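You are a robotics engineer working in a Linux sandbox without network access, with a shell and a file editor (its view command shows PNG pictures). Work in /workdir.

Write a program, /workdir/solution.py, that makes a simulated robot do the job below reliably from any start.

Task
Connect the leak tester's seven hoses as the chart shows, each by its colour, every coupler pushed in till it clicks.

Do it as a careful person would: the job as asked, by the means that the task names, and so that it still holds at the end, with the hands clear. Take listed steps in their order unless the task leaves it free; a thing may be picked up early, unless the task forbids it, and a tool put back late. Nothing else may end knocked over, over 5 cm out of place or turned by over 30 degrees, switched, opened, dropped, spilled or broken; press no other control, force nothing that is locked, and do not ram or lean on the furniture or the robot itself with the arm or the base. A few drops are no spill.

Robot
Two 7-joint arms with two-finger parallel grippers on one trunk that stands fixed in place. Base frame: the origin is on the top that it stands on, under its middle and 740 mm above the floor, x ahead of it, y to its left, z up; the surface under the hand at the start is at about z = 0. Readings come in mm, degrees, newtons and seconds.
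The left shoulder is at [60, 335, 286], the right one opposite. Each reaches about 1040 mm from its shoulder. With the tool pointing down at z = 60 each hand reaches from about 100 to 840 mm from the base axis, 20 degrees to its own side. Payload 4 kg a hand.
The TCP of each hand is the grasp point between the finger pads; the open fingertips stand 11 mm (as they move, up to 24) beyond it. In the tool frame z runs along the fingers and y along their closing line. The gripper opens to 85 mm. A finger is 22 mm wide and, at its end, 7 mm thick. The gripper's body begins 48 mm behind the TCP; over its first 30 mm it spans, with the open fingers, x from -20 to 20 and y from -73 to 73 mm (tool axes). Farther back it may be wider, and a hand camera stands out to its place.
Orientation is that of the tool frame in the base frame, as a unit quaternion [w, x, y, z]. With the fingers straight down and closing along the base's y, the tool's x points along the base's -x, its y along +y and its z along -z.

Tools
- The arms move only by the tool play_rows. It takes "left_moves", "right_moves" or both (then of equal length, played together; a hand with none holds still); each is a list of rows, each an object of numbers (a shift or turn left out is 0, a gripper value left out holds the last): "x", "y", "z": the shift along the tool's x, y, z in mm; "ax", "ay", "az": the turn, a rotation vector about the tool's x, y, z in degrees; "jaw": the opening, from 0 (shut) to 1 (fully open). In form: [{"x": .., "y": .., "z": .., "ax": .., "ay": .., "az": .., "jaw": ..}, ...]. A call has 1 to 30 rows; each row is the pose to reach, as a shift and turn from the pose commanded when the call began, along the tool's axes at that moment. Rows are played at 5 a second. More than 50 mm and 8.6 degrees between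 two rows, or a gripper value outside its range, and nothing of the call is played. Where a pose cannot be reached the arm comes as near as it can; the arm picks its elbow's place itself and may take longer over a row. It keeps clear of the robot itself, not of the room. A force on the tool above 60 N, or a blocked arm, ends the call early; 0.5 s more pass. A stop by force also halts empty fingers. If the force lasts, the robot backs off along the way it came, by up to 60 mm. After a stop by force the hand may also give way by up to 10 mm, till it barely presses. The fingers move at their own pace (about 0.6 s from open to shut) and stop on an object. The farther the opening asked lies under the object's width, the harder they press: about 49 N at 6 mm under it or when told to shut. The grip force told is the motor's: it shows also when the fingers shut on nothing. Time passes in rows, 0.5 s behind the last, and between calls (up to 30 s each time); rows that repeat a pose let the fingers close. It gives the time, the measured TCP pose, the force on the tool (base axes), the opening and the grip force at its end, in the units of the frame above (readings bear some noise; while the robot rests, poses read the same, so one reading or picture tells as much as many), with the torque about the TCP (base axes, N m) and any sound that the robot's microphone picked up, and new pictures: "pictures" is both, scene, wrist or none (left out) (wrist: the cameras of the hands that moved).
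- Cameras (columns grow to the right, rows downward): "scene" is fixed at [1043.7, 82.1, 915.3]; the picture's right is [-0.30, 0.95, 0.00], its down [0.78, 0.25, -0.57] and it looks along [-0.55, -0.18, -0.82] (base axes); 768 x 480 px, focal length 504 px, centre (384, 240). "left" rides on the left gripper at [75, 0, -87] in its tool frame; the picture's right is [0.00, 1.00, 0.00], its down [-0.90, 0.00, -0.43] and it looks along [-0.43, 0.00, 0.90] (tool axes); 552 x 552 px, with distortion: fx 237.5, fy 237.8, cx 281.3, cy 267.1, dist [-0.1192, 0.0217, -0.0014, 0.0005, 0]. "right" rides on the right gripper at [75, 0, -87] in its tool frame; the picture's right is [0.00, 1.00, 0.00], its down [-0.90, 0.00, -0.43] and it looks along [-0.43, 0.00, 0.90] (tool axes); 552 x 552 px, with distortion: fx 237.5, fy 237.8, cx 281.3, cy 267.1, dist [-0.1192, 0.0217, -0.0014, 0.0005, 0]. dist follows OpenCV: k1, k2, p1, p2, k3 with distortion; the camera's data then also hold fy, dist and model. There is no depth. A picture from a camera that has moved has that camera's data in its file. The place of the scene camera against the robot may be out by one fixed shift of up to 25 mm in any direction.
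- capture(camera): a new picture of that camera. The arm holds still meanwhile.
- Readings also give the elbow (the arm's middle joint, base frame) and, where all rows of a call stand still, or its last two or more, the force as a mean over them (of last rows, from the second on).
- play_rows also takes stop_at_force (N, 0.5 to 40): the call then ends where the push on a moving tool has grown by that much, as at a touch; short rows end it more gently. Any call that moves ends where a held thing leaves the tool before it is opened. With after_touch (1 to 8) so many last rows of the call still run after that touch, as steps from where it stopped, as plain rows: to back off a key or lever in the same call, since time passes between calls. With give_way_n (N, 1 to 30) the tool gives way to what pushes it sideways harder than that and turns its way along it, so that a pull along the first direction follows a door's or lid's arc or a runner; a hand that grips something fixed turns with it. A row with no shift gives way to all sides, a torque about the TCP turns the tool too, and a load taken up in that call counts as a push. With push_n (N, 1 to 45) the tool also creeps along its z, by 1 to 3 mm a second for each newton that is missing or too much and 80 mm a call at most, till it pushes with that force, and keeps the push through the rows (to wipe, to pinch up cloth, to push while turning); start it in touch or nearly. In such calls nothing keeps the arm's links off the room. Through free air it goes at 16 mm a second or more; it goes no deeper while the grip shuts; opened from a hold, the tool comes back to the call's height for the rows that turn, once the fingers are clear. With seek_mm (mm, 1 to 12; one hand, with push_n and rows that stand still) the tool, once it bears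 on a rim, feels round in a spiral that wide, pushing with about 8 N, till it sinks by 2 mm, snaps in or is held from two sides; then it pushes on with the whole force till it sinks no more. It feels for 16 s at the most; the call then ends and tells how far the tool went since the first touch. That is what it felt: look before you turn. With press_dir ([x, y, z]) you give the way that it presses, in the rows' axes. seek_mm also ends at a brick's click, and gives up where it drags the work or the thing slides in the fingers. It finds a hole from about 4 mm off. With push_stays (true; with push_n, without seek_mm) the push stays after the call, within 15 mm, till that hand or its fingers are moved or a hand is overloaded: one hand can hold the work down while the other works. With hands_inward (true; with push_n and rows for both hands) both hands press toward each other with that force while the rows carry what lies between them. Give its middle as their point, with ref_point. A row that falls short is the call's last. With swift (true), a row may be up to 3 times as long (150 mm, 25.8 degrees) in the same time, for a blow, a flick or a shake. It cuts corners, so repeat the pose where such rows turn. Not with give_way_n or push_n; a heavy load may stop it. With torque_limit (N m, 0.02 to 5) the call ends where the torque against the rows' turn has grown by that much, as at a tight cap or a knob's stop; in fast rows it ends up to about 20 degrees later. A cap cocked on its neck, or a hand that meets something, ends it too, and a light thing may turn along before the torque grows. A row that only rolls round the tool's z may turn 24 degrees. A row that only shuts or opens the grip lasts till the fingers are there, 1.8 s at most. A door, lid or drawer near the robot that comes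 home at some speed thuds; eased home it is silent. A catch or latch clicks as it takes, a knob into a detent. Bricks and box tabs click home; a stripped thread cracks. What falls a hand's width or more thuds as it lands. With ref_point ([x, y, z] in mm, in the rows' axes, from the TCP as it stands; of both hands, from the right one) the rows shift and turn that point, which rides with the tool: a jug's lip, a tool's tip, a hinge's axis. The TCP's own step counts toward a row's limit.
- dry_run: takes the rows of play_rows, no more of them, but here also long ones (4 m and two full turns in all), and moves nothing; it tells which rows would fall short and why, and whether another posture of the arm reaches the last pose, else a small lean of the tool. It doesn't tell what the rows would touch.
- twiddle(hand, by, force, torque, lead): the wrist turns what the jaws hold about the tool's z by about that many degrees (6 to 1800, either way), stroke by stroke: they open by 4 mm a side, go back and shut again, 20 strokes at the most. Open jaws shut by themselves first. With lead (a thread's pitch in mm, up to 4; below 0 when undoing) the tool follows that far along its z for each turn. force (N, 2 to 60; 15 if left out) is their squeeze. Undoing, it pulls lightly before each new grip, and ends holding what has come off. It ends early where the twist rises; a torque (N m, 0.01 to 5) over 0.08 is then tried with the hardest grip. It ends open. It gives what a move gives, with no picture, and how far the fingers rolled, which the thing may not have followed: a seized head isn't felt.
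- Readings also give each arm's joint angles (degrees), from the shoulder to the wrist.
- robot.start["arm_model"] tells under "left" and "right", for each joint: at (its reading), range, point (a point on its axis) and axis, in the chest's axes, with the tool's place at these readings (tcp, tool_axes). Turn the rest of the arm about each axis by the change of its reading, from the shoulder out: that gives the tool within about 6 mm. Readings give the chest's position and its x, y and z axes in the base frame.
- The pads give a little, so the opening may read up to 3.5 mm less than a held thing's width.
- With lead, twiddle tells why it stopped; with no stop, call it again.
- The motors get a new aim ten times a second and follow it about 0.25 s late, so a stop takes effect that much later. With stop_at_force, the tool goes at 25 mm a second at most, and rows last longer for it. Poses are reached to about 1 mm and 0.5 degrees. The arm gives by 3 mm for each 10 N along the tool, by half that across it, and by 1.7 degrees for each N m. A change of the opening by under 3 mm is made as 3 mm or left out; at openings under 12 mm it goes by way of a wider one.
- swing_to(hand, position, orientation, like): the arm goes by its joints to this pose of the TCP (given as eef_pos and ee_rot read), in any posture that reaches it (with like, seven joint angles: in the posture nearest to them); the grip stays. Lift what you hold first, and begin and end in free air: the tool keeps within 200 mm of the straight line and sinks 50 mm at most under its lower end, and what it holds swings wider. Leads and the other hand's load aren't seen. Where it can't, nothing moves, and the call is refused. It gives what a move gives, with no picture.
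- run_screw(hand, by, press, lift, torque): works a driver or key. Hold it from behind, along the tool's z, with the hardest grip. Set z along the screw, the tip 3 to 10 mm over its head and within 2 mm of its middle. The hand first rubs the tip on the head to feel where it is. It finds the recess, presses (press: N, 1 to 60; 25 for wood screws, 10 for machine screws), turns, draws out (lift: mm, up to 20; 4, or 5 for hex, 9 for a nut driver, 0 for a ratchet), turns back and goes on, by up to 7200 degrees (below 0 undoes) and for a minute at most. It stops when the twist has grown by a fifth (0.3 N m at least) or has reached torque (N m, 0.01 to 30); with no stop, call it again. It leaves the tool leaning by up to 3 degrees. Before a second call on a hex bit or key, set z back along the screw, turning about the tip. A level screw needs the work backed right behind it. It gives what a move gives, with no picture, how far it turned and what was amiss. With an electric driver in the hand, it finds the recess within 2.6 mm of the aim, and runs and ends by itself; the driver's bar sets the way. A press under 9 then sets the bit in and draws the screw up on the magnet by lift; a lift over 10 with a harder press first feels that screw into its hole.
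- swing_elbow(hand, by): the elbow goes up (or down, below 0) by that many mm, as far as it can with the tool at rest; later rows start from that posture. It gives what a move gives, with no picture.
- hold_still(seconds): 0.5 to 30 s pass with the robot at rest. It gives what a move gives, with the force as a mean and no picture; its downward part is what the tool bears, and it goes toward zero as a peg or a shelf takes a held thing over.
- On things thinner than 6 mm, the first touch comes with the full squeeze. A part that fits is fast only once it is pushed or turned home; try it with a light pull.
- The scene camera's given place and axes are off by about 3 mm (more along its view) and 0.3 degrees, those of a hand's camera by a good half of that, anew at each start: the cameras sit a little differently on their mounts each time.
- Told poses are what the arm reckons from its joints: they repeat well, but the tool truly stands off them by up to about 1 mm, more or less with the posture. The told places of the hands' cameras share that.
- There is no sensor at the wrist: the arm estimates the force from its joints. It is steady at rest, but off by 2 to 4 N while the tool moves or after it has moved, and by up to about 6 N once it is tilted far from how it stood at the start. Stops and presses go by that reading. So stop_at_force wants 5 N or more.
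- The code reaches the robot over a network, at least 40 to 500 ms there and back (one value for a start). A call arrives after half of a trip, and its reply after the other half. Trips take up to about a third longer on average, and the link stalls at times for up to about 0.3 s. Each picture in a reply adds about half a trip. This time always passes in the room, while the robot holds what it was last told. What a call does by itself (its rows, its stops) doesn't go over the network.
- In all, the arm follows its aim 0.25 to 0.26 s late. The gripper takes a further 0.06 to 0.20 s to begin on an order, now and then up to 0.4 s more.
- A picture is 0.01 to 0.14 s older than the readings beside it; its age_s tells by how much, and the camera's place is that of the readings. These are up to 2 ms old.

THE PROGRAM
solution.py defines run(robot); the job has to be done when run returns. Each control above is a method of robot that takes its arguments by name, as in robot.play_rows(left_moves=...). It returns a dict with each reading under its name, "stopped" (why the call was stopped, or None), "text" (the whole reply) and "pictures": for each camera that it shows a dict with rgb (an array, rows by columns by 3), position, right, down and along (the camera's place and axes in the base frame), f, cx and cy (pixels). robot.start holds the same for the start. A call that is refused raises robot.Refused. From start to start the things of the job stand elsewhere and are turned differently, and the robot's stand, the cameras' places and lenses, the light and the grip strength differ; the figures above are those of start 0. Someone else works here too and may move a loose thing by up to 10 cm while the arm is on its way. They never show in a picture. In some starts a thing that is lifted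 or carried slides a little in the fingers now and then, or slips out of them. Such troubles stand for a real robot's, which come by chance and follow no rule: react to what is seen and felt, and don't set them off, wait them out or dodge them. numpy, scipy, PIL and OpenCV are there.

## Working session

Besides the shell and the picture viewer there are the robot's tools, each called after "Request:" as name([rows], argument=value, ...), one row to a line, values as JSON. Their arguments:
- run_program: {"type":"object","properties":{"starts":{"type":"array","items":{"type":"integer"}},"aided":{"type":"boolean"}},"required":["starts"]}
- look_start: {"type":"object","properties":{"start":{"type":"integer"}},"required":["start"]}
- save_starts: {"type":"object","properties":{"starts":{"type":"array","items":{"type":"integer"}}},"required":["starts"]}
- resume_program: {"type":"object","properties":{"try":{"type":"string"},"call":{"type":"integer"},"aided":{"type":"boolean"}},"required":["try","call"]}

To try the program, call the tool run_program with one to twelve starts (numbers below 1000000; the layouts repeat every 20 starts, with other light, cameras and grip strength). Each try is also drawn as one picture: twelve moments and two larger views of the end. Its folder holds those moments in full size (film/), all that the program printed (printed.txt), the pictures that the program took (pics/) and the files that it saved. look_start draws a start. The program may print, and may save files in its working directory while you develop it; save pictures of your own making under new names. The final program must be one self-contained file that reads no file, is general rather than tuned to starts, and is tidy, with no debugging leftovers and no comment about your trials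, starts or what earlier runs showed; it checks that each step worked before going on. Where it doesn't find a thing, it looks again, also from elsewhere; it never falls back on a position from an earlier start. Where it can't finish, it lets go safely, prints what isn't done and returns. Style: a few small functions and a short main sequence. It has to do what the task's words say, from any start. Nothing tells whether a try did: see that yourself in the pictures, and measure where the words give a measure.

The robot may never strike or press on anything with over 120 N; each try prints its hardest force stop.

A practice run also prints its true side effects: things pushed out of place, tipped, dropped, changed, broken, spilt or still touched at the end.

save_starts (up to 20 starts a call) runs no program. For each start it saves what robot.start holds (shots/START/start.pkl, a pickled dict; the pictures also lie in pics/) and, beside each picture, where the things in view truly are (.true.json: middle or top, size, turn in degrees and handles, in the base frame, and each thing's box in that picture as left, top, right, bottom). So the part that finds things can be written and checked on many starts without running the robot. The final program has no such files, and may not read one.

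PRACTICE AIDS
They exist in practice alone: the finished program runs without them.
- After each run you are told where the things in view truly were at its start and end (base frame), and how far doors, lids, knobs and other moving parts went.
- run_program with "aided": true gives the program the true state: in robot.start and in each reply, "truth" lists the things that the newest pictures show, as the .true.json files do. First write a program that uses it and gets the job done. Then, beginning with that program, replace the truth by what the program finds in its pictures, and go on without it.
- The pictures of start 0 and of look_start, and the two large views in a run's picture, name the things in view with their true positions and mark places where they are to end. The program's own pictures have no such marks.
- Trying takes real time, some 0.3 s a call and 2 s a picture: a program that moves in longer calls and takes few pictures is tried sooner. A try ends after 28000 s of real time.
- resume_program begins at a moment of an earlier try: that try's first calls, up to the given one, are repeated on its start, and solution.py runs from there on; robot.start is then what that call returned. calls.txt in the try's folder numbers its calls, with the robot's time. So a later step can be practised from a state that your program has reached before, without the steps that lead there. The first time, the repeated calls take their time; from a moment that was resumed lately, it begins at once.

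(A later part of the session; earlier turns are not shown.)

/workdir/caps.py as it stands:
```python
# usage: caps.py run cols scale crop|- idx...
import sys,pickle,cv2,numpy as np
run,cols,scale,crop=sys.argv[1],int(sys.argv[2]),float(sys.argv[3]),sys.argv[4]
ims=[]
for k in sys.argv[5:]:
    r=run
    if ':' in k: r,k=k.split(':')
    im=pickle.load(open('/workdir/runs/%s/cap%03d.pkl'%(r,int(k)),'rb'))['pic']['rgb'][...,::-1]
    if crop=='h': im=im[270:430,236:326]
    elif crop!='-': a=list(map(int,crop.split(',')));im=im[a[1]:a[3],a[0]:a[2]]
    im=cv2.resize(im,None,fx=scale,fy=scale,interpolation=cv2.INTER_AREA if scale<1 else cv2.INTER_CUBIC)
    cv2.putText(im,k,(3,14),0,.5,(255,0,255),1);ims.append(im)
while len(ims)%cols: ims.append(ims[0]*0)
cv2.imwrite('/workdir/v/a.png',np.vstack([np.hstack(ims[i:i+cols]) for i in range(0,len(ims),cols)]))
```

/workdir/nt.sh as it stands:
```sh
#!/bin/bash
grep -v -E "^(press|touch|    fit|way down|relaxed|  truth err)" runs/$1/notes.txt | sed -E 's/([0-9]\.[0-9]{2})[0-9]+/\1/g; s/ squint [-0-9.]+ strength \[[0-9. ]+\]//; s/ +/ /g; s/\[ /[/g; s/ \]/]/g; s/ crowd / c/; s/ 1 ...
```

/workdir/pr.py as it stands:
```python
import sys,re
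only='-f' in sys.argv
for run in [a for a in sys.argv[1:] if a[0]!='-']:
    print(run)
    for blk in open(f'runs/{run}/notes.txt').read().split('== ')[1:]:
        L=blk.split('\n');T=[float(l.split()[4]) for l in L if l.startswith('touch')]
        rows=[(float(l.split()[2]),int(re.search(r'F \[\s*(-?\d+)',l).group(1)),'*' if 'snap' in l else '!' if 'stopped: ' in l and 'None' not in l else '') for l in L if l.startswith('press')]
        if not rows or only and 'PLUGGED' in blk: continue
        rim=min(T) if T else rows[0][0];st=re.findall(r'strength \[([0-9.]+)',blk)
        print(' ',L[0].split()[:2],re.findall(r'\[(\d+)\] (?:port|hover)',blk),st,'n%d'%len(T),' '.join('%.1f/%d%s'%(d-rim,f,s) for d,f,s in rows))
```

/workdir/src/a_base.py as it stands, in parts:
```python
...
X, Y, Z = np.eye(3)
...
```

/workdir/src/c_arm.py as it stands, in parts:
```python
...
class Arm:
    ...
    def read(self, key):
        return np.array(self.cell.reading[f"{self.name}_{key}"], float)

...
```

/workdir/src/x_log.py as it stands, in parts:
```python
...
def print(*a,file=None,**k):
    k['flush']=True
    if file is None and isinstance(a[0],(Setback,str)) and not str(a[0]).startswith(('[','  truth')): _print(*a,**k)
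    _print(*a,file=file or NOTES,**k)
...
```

View /workdir/v/a.png

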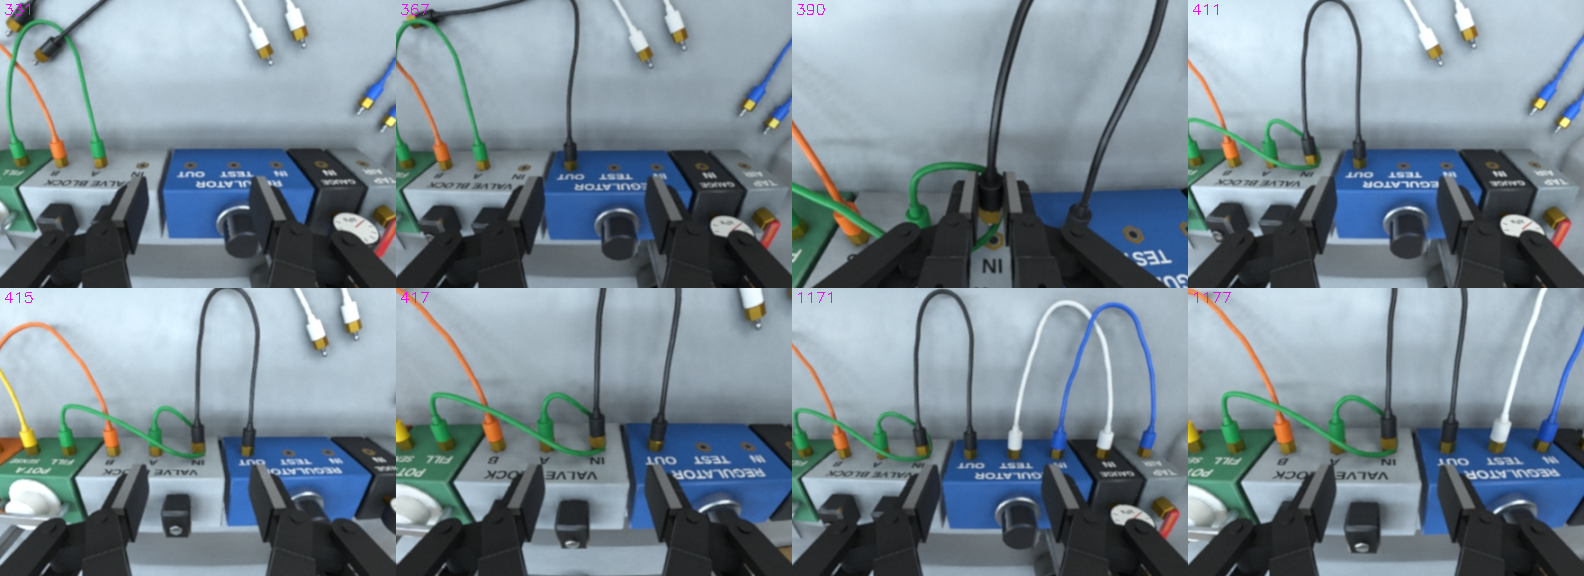

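```bash
cd /workdir && cat > sb.sh <<'E'
#!/bin/bash
# setbacks only, without plain reach shifts
for r in "$@"; do echo "# $r"; ./nt.sh $r | sed -E 's/\|p ([0-9]+) l \[inf inf\] \[0 -4 0 -2\] c[0-9.]+/|X\1/g; s/\|shut \[[^]]*\]/|sh/; s/\|slid \[[^]]*\]/|slid/; s/ \[[-0-9.inf ]+\] \[([-0-9 ]+)\] c/ [\1]c/g; s/^== //; s/\|not connected.*//' | grep -v -E "^[a-z]+ [01]\|[^!]*PLUGGED [0-9]+\|?$" | grep -v -E "^[a-z]+ 0\|.*X.*sh 3\.[0-9]\|lay down [^|]*\|!! regrip$" | cut -c1-${W:-230}; done
E
chmod +x sb.sh; ./sb.sh 020_start{20,21,23,24,25,26,27,28,29,30,31}; grep -n "force" runs/020_start22/log.txt | grep -v "has grown\|touch" | head -3 | cut -c1-250
```

```text
# 020_start20
yellow 0|[128,132]|[134,138]|[140,144]|[146,150]|[152,156]|!! no loose yellow coupler in sight
yellow 1|[158,162]|[164,168]|[170,174]|[176,180]|[182,186]|!! no loose yellow coupler in sight
yellow 2|[188,192]|[194,198]|[200,204] [82 115 12]y-90t-26|X12|p 12 Sr [180 0 10 1]c0.6|!! something is in the fingers' way
yellow 3|[214,218]|[220,224]|[226,230]|[232,236]|[238,242]|!! no loose yellow coupler in sight
yellow 4|[244,248]|[250,254]|[256,260]|[262,266]|[268,272]|!! no loose yellow coupler in sight
yellow 5|[274,278]|[280,284]|[286,290] [32 502 8]y42|X12|p 12 Sr [205 0 10 6]c1.8|sh 3.6|lay down 105 562 0 5.8|!! regrip
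yellow 6|[304,308] [35 520 10]y-159t-26|X12|p 12 Sl [-25 0 -50 0]c18.9|!! a yellow coupler lies out of reach
yellow 7|[310,314]|[316,320]|[322,326]|[328,332]|[334,338]|!! no loose yellow coupler in sight
yellow 8|[340,344] [46 526 8]y24|X12|p 12 Sr [0 0 0 3]c1.9|sh 4|lay down 90 556 0 3.6|!! regrip
yellow 9|[359,363] [46 546 8]y12|p 12 r [0 0 10 0]c0|[365] hover [0.9 -2.] -6 0.68|sh 15.2|[378] port [6.6 0.1] 1.07|!! has not clicked yet
yellow 10|[405,409] [32 660 48]y14t-18|PLUGGED 12
green 0|[533,537] [56 407 8]y-21|X8|p 8 Sr [0 0 10 3]c0|sh 4|lay down 90 452 -25 3.1|!! regrip
# 020_start21
white 0|[360,364] [175 139 8]y17 [157 249 8]y-10|p 1 r [0 0 10 0]c0|p 3 r [0 0 10 1]c0|[367] hover [-0.7 -1.2] -2 0.75|slid [3.5 -1. -0.6]|[372] hover [-23.6 0.5] 11 0.31|sh 6.4|lay down 90 254 0 3.7|!! regrip
white 0|[420,424] [105 259 8]y-54|p 3 r [0 0 15 0]c0.3|[426] hover [0. -2.8] -4 0.6|sh 16|[438] port [0.3 -1.1] 1.24|!! has not clicked yet
# 020_start23
blue 0|[4,8] [102 -26 8]y-29 [127 19 8]y-30|X0|X2|p 2 Sr [0 0 -20 0]c0.1|[10] hover [2.3 0.] 0 0.9|sh 15.7|lay down 75 47 -50 13.2|caught [1.1 0.9 -1.4] [-5.4 5.8 -14.1]|!! regrip
white 0|[94,98] [68 151 8]y25 [84 105 8]y25|slid [-0.9 -2.1 -3.5]|PLUGGED 1|caught [0.4 -3.2 -10.] [-5.7 -2.5 -19.]
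black 0|[233,237] [87 115 8]y35|p 4 l [0 0 10 0]c0|[239] hover [-1.3 1.7] 6 0.62|sh 15.1|[252] port [2. -1.4] 1.2|!! has not clicked yet
# 020_start24
red 0|[4,8] [139 703 8]y-21 [121 654 8]y-21|X13|X11|p 11 Sl [25 0 -10 0]c0.7|[10] hover [0.2 -0.2] 1 0.91|sh 15.5|lay down 75 624 0 5.5|!! regrip
green 0|[298,302] [79 320 8]y37|p 6 r [0 4 10 2]c1.4|[304] hover [-0.5 -1.3] 1 0.74|slid [-2. -1.7 0.]|[310] hover [-1. 1.] 1 0.63|sh 3.3|lay down 105 365 25 3.5|!! regrip
white 0|[426] !! it found no way there; nothing moved
white 0|[464] !! it found no way there; nothing moved
white 1|[466] !! it found no way there; nothing moved
white 2|[469,473] [143 167 8]y-72|p 3 r [0 -4 10 0]c0|p 3 Sr [0 0 10 0]c0|[475] hover [0.5 1.5] 0 0.61|sh 15.2|lay down 105 152 -25 3.5|!! regrip
white 3|[488,492] [98 154 8]y-51|PLUGGED 3
# 020_start25
yellow 0|[138,142] [99 600 9]y-31t-24|p 12 r [0 0 10 0]c1.9|[144] hover [6. 0.] -13 0.46|sh 14.8|[157] port [0.5 -2.2] 1.26|lay down 105 568 -25 6.6|!! the coupler does not find the hole
# 020_start26
white 0|[445] !! it found no way there; nothing moved
white 1|[447] !! it found no way there; nothing moved
white 2|[449,453] [138 176 8]y-63|p 3 r [0 0 10 0]c0|p 3 Sr [0 0 10 0]c0|[455] hover [-0.3 -1.] -1 0.73|sh 15.2|lay down 105 146 -25 3.5|!! regrip
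white 3|[468,472] [95 154 8]y-46|PLUGGED 3
blue 0|[548,552] [122 5 8]y60|p 0 r [0 0 10 0]c0|[555] hover [1.2 -0.2] 0 0.78|sh 15.2|[567] port [1.1 -1.9] 1.16|lay down 150 43 0 4.5|!! the coupler does not find the hole
# 020_start27
red 0|[4,8] [199 706 8]y36 [230 664 8]y37|X13|X11|p 11 Sr [0 0 -30 0]c0.3|[14] hover [-5.3 0.5] 0 0.9|sh 15.5|lay down 120 647 50 17.3|!! regrip
red 1|[27,31] [120 647 8]y43 [99 683 8]y48|X11|X13|p 11 Sr [25 0 -20 1]c0.1|sh 3.6|lay down 150 557 -25 9.9|!! regrip
red 2|[45,49] [141 551 8]y9 [133 637 8]y-10|p 11 r [0 4 10 0]c11.9|X13|p 11 Sr [180 0 20 7]c0|sh 3.6|lay down 180 536 0 5|!! regrip
red 3|[63,67] [198 626 8]y-21 [183 549 8]y-5|X13|p 11 r [0 4 10 4]c0|[69] hover [-6.5 0.] -4 0.53|slid [1. -1.8 1.2]|[77] hover [0. 0.] -29 0|sh 4|lay down 180 461 25 4.3|!! regrip
red 4|[88,92] [182 641 8]y-54 [138 444 8]y32|PLUGGED 11
yellow 0|[173,177] [42 575 8]y2 [34 613 8]y16|X9|X12|p 12 Sl [25 0 0 1]c3.5|sh 4|lay down 75 658 -25 8.1|!! regrip
yellow 1|[195,199] [46 566 8]y13|[201,205]|[207,211] [43 613 8]y18 [46 567 8]y13|X12|X9|p 12 Sl [0 0 -10 4]c6.6|sh 4|lay down 75 628 25 7.8|!! regrip
yellow 2|[225,229] [46 566 8]y13|[231,235] [72 248 11]y-118t-26|X9|p 9 Sl [155 0 20 2]c0.7|!! something is in the fingers' way
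yellow 3|[244,248] [46 566 8]y14|[250,254]|[256,260] [43 621 8]y13 [46 568 8]y14|X12|X9|p 12 Sl [0 0 -20 6]c5.7|sh 4.3|lay down 75 636 25 8.1|!! regrip
yellow 4|[274,278] [47 567 8]y16 [43 627 8]y11|X9|X12|p 12 Sl [0 0 0 2]c6.6|sh 1.7|!! EMPTY
yellow 5|[288,292] [39 631 8]y9 [47 569 8]y13|X12|X9|p 12 Sl [25 0 0 2]c10.3|sh 5.3|lay down 75 661 -50 7.6|!! regrip
yellow 6|[306,310] [49 569 8]y-1 [61 642 8]y-20|X9|X12|p 9 Sl [-25 0 -10 1]c0|sh 4|lay down 75 569 -25 6|!! regrip
yellow 7|[324,328] [77 582 8]y-41 [89 616 8]y-34|PLUGGED 9
white 0|[649] !! it found no way there; nothing moved
white 1|[652,656] [151 104 8]y19 [145 242 8]y-21|p 1 r [0 0 10 0]c0|p 3 r [0 0 10 2]c0|[658] hover [0.8 0.5] -2 0.74|slid [1.3 0.5 -0.1]|[664] hover [-22.3 1.1] 12 0.16|sh 3.6|lay down 120 182 0 3.3|!! regrip
white 2|[675,679] [140 95 8]y35 [104 215 8]y3|p 1 r [0 4 15 0]c0|p 3 r [0 0 15 5]c0|p 3 Sr [0 0 10 5]c0|sh 4|lay down 105 155 0 2.2|!! regrip
white 3|[693,697] [106 84 8]y8 [132 218 8]y-33|p 1 r [0 -4 15 0]c0|p 3 r [0 0 10 2]c0|[699] hover [0.2 1.] -3 0.7|slid [2.3 0.8 0.2]|[705] hover [-21.6 2.5] 12 0.05|sh 3.6|lay down 120 159 -25 4.3|!! regrip
white 4|[717] !! it found no way there; nothing moved
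white 5|[720,724] [94 93 8]y5 [145 239 8]y-51|p 1 r [0 -4 10 0]c0|p 3 r [0 0 10 2]c0|p 3 Sr [0 0 10 4]c0|sh 4|lay down 105 164 -25 3.4|!! regrip
white 6|[738,742] [85 88 8]y-8 [132 211 8]y-45|p 1 r [0 0 10 0]c0|p 3 r [0 -4 10 1]c0.1|[744] hover [0.5 1.2] -1 0.7|slid [1.1 0.5 0.6]|[749] hover [-21.8 1.8] 6 0.21|sh 4|lay down 90 168 -25 3.7|!! regrip
white 7|[761] !! it found no way there; nothing moved
white 8|[764,768] [77 88 8]y9 [97 211 8]y-28|p 1 r [0 0 15 0]c0|p 3 r [0 -4 10 4]c0|p 3 Sr [180 0 10 3]c0|sh 4|lay down 105 151 -25 3|!! regrip
white 9|[783,787] [64 87 8]y-11 [124 204 8]y-57|slid [-1.2 2.8 -1.4]|PLUGGED 3
# 020_start28
red 0|[4,8] [222 699 8]y1 [224 649 8]y5|X13|X11|p 11 Sr [25 0 -30 1]c0|sh 4|lay down 90 574 25 6.2|!! regrip
red 0|[63,67] [97 582 8]y27|p 11 l [0 -4 0 0]c4.6|[69] hover [0.5 -0.3] -1 0.79|sh 15.1|[80] port [6.1 1.8] 0.96|!! has not clicked yet
yellow 0|[130,134] [55 507 8]y21 [39 532 8]y29|p 9 r [0 4 10 0]c1.8|p 12 r [0 0 10 0]c0.6|[136] hover [0.3 0.5] 0 0.51|sh 15.5|lay down 105 564 0 6|!! regrip
green 0|[333,337] [60 416 8]y-27|X8|p 8 Sr [0 0 10 3]c0|sh 4|lay down 105 461 -25 2.8|!! regrip
white 0|[463] !! it found no way there; nothing moved
# 020_start29
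# 020_start30
red 0|[4,8] [131 716 8]y-17 [117 665 8]y-17|X13|X11|p 11 Sl [25 0 -10 0]c0.8|[10] hover [-1. -0.5] 1 0.91|sh 15.5|lay down 75 605 0 4.7|!! regrip
orange 0|[195,199] [75 455 8]y11 [76 503 8]y10|p 7 r [0 0 35 0]c0|p 10 r [0 0 10 0]c0|[201] hover [-0.8 -1.8] 1 0.08|!! is no longer where it was
orange 0|[241,245] [80 460 8]y37|X7|p 7 Sr [0 0 10 2]c0|sh 4|lay down 120 460 25 1.7|!! regrip
black 0|[403,407] [68 216 8]y68|p 4 r [0 4 10 0]c0|[409] hover [0.8 -0.7] -5 0.64|sh 15.2|[421] port [0.2 -1.8] 1.22|!! has not clicked yet
# 020_start31
white 0|[74,78] [62 56 8]y-27 [88 100 8]y-30|PLUGGED 3|caught [2.8 0.9 -3.7] [14. -2.2 -15.7]|caught [0.5 -0.1 -6.] [-9.9 -22.9 -19.9]
white 0|[115,119] [67 57 8]y33|p 1 r [0 0 10 1]c0|[121] hover [1. 0.2] 0 0.78|slid [6.7 3.7 4.]|[126] hover [-16.8 -0.] 0 0.37|sh 5.6|lay down 90 21 25 3.7|!! regrip
540:540 play_ r 1015.0 [ 34.7 272.5  63.2] [ 10  34 -24 125   0  11 -74] [ 0.1 -2.5 -1.5] 15.6 stopped in row 5 (right hand): the force on the tool passed its limit  []
```

```bash
cd /workdir && python caps.py 020_start20 4 0.9 60,60,500,380 92 128 130 132 200 286 304 340 020_start27:173 020_start27:231 020_start30:195 020_start30:201 2>&1 | tail -1; ./nt.sh 020_start20 v | sed -n 4,5p | cut -c1-300
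```

```text
FileNotFoundError: [Errno 2] No such file or directory: '/workdir/runs/020_start20/cap092.pkl'
== yellow 0|[94,98] [88 592 8]y12 [108 568 8]y55|p 12 l [21.7 inf] [0 4 0 0] c8.8|p 9 r [16.1 9.8] [0 4 0 0] c1.9|[100] hover [0.5 -1.8] -1 0.66|shut [0.3 -0.1 -0.4] 15.2|[111] port [5.6 -0.6] 1.02|PLUGGED 9
== yellow 0|[128,132]|[134,138]|[140,144]|[146,150]|[152,156]|!! no loose yellow coupler in sight
```

```bash
cd /workdir && python caps.py 020_start20 4 0.9 60,60,500,380 94 128 130 132 200 286 304 340 020_start27:173 020_start27:231 020_start30:195 020_start30:201 2>&1 | tail -1
```

```text
(no output)
```

View /workdir/v/a.png

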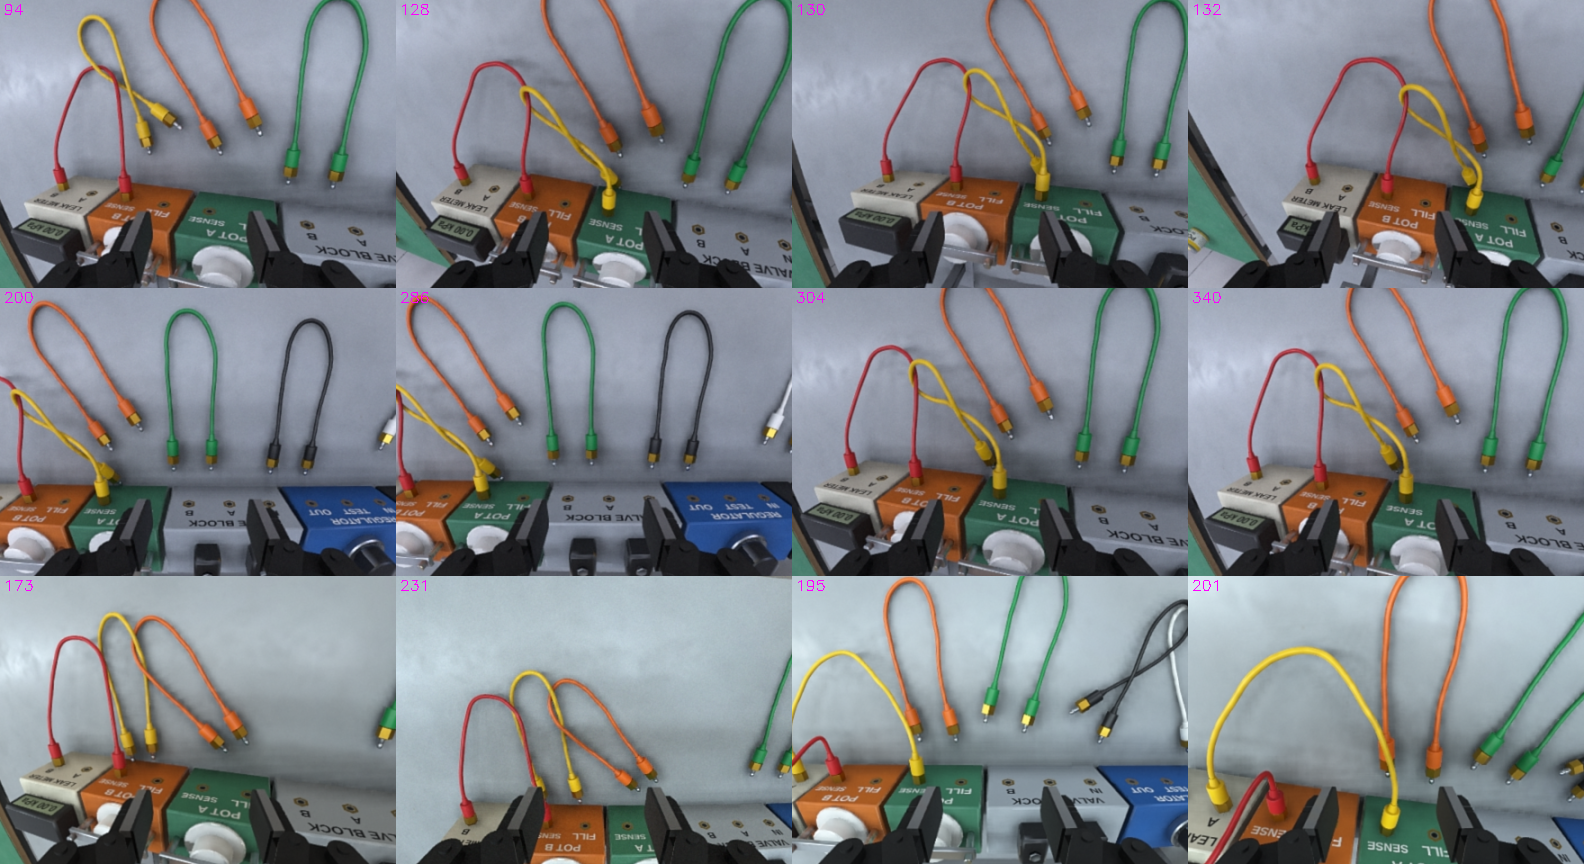

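```bash
cd /workdir && grep -B2 -A3 -m1 REFUSED runs/020_start26/log.txt | cut -c1-170; grep -B1 -A2 -m1 REFUSED runs/018_start14/log.txt | cut -c1-170; grep -E "^(36[89]|37[0-4]) " runs/020_start21/log.txt | cut -c1-170; cat > snap.py <<'E'
import sys,re
for run in sys.argv[1:]:
    out=[]
    for blk in open(f'runs/{run}/notes.txt').read().split('== ')[1:]:
        L=blk.split('\n');P=[l for l in L if l.startswith('press')]
        if not P: continue
        F=[int(re.search(r'F \[\s*(-?\d+)',l).group(1)) for l in P];left=int(P[-1].split()[-1])
        m=re.search(r'PLUGGED (\d+)',blk)
        st=re.findall(r'strength \[([0-9]+)',blk)
        out.append(('%s:'%m[1] if m else 'X')+(str(max(F[:-1] or [0]))+'+' if left==5 else 's%d'%[34,42,48,53,55][4-left])+('(%s)'%st[0] if st and (left<4) else ''))
    print(run[-2:],' '.join(out[:17]))
E
python snap.py 020_start{20..31}; python caps.py 020_start21 4 0.9 100,100,460,420 360 367 372 020_start27:664 020_start25:144 020_start25:157 020_start26:567 020_start24:310
```

```text
444 swing r 836.9 [ 61.   63.3 189.4] [118  19 116 136 -21  55 -33] [ 1.8 -0.1  0.5] 59.7  []
445 captu r 836.9 [ 61.   63.3 189.4] [118  19 116 136 -21  55 -33] [ 1.8 -0.1  0.5] 59.7  
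445 REFUSED swing_to it found no way there; nothing moved
446 swing r 838.9 [ 61.7  60.1 190.2] [118  19 117 136 -21  55 -32] [1.8 0.6 0.1] 59.7  []
447 captu r 838.9 [ 61.7  60.1 190.2] [118  19 117 136 -21  55 -32] [1.8 0.6 0.1] 59.7  
447 REFUSED swing_to it found no way there; nothing moved
568 captu l 904.5 [ 62.1 594.2 190.2] [103  14  91 129 -18  52 -46] [-0.1 -0.   0.9] 60.1  
568 REFUSED swing_to it found no way there; nothing moved
569 swing l 907.6 [ 83.9 599.2 179.3] [ 65  13  57 125 -17  55 -42] [-1.6  1.3  0.9] 60.1  []
570 swing l 909.9 [102.4 600.5 183.9] [ 28  12  28 122 -19  59 -34] [-0.8 -1.   0.1] 60.1  []
368 play_ r 694.0 [175.5 245.5 115. ] [ 12  32   0 103 -12  50 -58] [ 2.  -1.7  0.5] 30.0  []
369 swing r 695.2 [199.8 233.7  86.5] [  9  35   2 105 -16  44 -60] [ 0.6 -1.3  1.5] 30.0  []
370 play_ r 698.6 [189.8 238.1  25.7] [ 10  42   1 108 -18  35 -58] [ 1.7 -1.4  1.9] 30.0  []
371 play_ r 700.7 [158.9 247.3  26.4] [ 13  41   0 108 -16  34 -57] [ 3.5 -1.  -0.6] 30.0  []
372 captu r 700.7 [158.9 247.3  26.4] [ 13  41   0 108 -16  34 -57] [ 3.5 -1.  -0.6] 30.0  
373 play_ r 703.2 [136.8 253.2  26.3] [ 15  41  -2 108 -12  35 -53] [ 2.3 -1.8 -0.3] 30.0  []
374 play_ r 705.0 [135.9 253.8  26. ] [ 16  41  -2 108 -12  36 -53] [ 0.6 -1.7 -1.1] 6.4  []
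20 11:23+ 13:s34 9:21+ Xs55(47) 12:s48 10:s34 7:18+ 6:17+ 8:s48(52) 5:s34 4:s42(60) 3:s34 1:s48(54) 0:s34 2:13+
21 11:22+ 13:s34 12:22+ 9:s42(48) 7:s34 10:s48(49) 8:s34 6:21+ 5:s42(51) 4:s42(47) 1:s42(42) Xs55(48) 3:s34 2:19+ 0:14+
22 11:21+ 13:19+ 9:21+ 12:s34 10:s34 7:17+ 8:22+ 6:s34 4:16+ Xs55(50) Xs55 Xs55 Xs55 Xs55 Xs55 Xs55 Xs55
23 2:s34 0:22+ 1:s34 3:s34 5:s34 Xs55(50) 4:s34 8:s34 6:s48(47) 10:s34 7:22+ 12:s34 9:20+ 11:s34 13:s42(46)
24 11:s34 13:s34 12:s34 9:s34 10:s34 7:s34 8:22+ 6:s34 5:17+ 4:s34 1:s34 3:s34 2:s34 0:s34
25 11:s34 13:s34 9:s42(47) 12:s42(48) 10:s34 7:s34 8:19+ 6:s34 5:s34 4:18+ 1:s34 3:s34 2:s34 0:s34
26 11:22+ 13:s34 9:20+ 12:s34 10:s34 7:s34 8:s42(48) 6:s34 5:19+ 4:s42(47) 1:s34 3:s42(46) 2:s48(47) 0:s42(54)
27 11:s42(48) 13:s34 9:18+ 12:19+ 7:18+ 10:s34 8:18+ 6:22+ 5:s34 4:22+ 3:12+ 1:13+ 2:19+ 0:19+
28 13:s34 Xs55(37) 11:s34 12:s42(49) 9:s34 7:19+ 10:s34 6:s48(60) 8:s34 5:s42(51) 4:s34 1:12+ 3:s34 2:s42(47) 0:s34
29 11:s42(37) 13:s34 12:s34 9:19+ 7:21+ 10:s34 8:s34 6:s34 5:22+ 4:s42(60) 1:17+ 3:21+ 2:s34 0:s48(55)
30 11:s34 13:s48(38) 9:s34 12:s34 10:s34 7:s34 8:s34 6:s34 5:s34 Xs55(60) 4:21+ 3:s48(62) 1:12+ 2:s34 0:20+
31 2:19+ 0:s42(36) 3:s42(39) 1:s34 5:s42(39) 4:22+ 8:s34 6:s34 10:s34 7:s34 9:20+ 12:s34 11:17+ 13:s42(39)
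```

View /workdir/v/a.png

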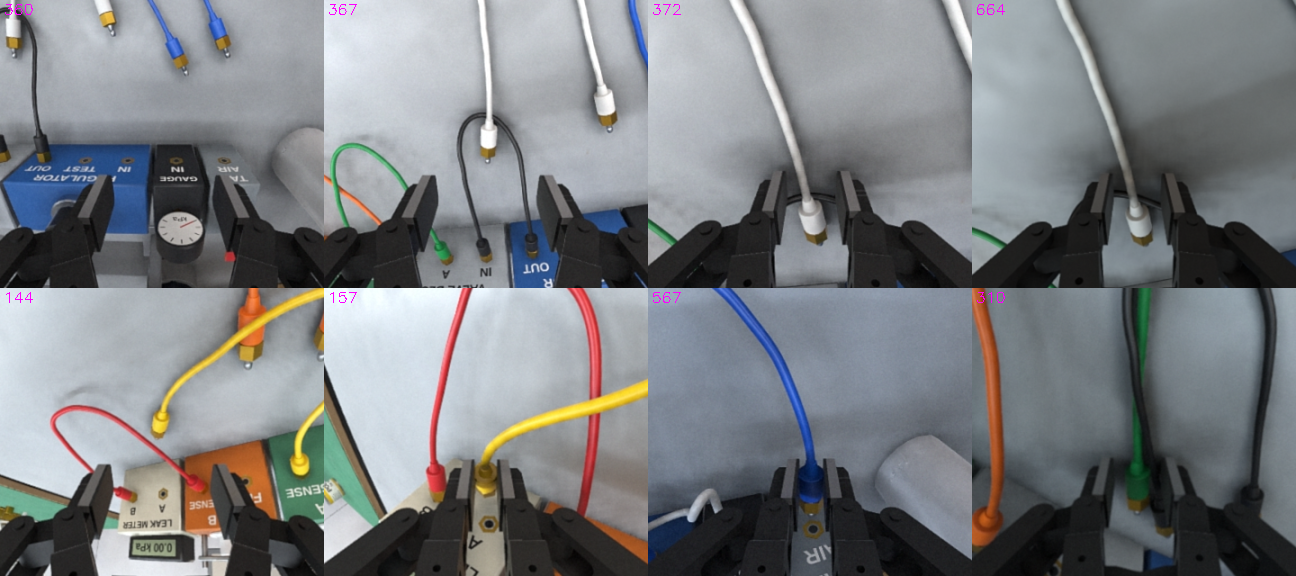

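```bash
cd /workdir && awk '/^== blue 0/{n++} n==2' runs/020_start26/notes.txt | grep -E "^(touch|press)" | head -9 | cut -c1-110; for s in 20 21 23 30; do python pr.py -f 020_start$s | tail -n +2 | cut -c1-200; done; cat > surveys.py <<'E'
# index of all surveys: run, first cap, colour, plugged, what was found, outcome
import re,glob,pickle,os
out=[]
for d in sorted(glob.glob('runs/018_*')+glob.glob('runs/019_*')+glob.glob('runs/02[0-9]_*')):
    if not os.path.exists(d+'/notes.txt'): continue
    pl=set() if '019' not in d else {11,13,12,9,10}
    for blk in open(d+'/notes.txt').read().split('== ')[1:]:
        col=blk.split()[0]
        for m in re.finditer(r'\[(\d+)\] \[(\d+)\] \[(\d+)\] found(.*)',blk):
            out.append((d[5:],int(m[1]),col,set(pl),m[4],'PLUGGED' in blk))
        for m in re.finditer(r'PLUGGED (\d+)',blk): pl.add(int(m[1]))
pickle.dump(out,open('surveys.pkl','wb'));print(len(out),sum(o[2]=='yellow' for o in out))
E
python surveys.py
```

```text
touch 0 6.5 depth -2.5 [0.2 6.8] [0 0 0] F [10 -3  1]
touch 0 -1 depth -0.5 [-0.1 -1.2] [0 0 0] F [ 7 -2  1]
touch 0 -4 depth -1.6 [ 0.8 -3. ] [0 0 0] F [ 9 -1  4]
touch 0 2 depth -2.3 [0.3 2. ] [0 0 0] F [10 -3  1]
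touch 2.7 -1 depth -2.3 [ 2.8 -0.9] [0 0 0] F [10 -2  0]
touch -2.7 -1 depth -0.8 [-0.9 -2.1] [0 0 0] F [ 5  2 -2]
touch 0 -7 depth -2.6 [ 0.1 -7.2] [0 0 0] F [13 -4  2]
touch 0 5 depth -2.3 [0.5 4.8] [0 0 0] F [10 -2  2]
touch 0 6.5 depth -3.1 [0.5 6.3] [0 0 0] F [11 -1  2]
  ['yellow', '9'] ['365', '378'] ['47.2'] n4 2.3/9 2.5/14 2.7/17 3.4/20 3.5/23 5.8/22 5.7/26 5.8/25 6.3/25 7.0/25 7.4/24
  ['white', '0'] ['426', '438'] ['48.3'] n4 2.5/15 2.5/23 3.0/28 3.5/26 4.2/27 4.3/26 5.8/22 5.8/29 5.9/27
  ['black', '0'] ['239', '252'] ['50.'] n4 2.3/8 2.8/13 4.0/20 4.7/22 4.8/23 4.8/22 4.9/23 4.9/26 5.0/26 5.2/26
  ['black', '0'] ['409', '421'] ['60.2'] n4 2.2/12 2.9/22 4.1/27 4.7/28 6.4/24 6.5/24 7.8/22 7.7/31 7.7/29
459 98
```

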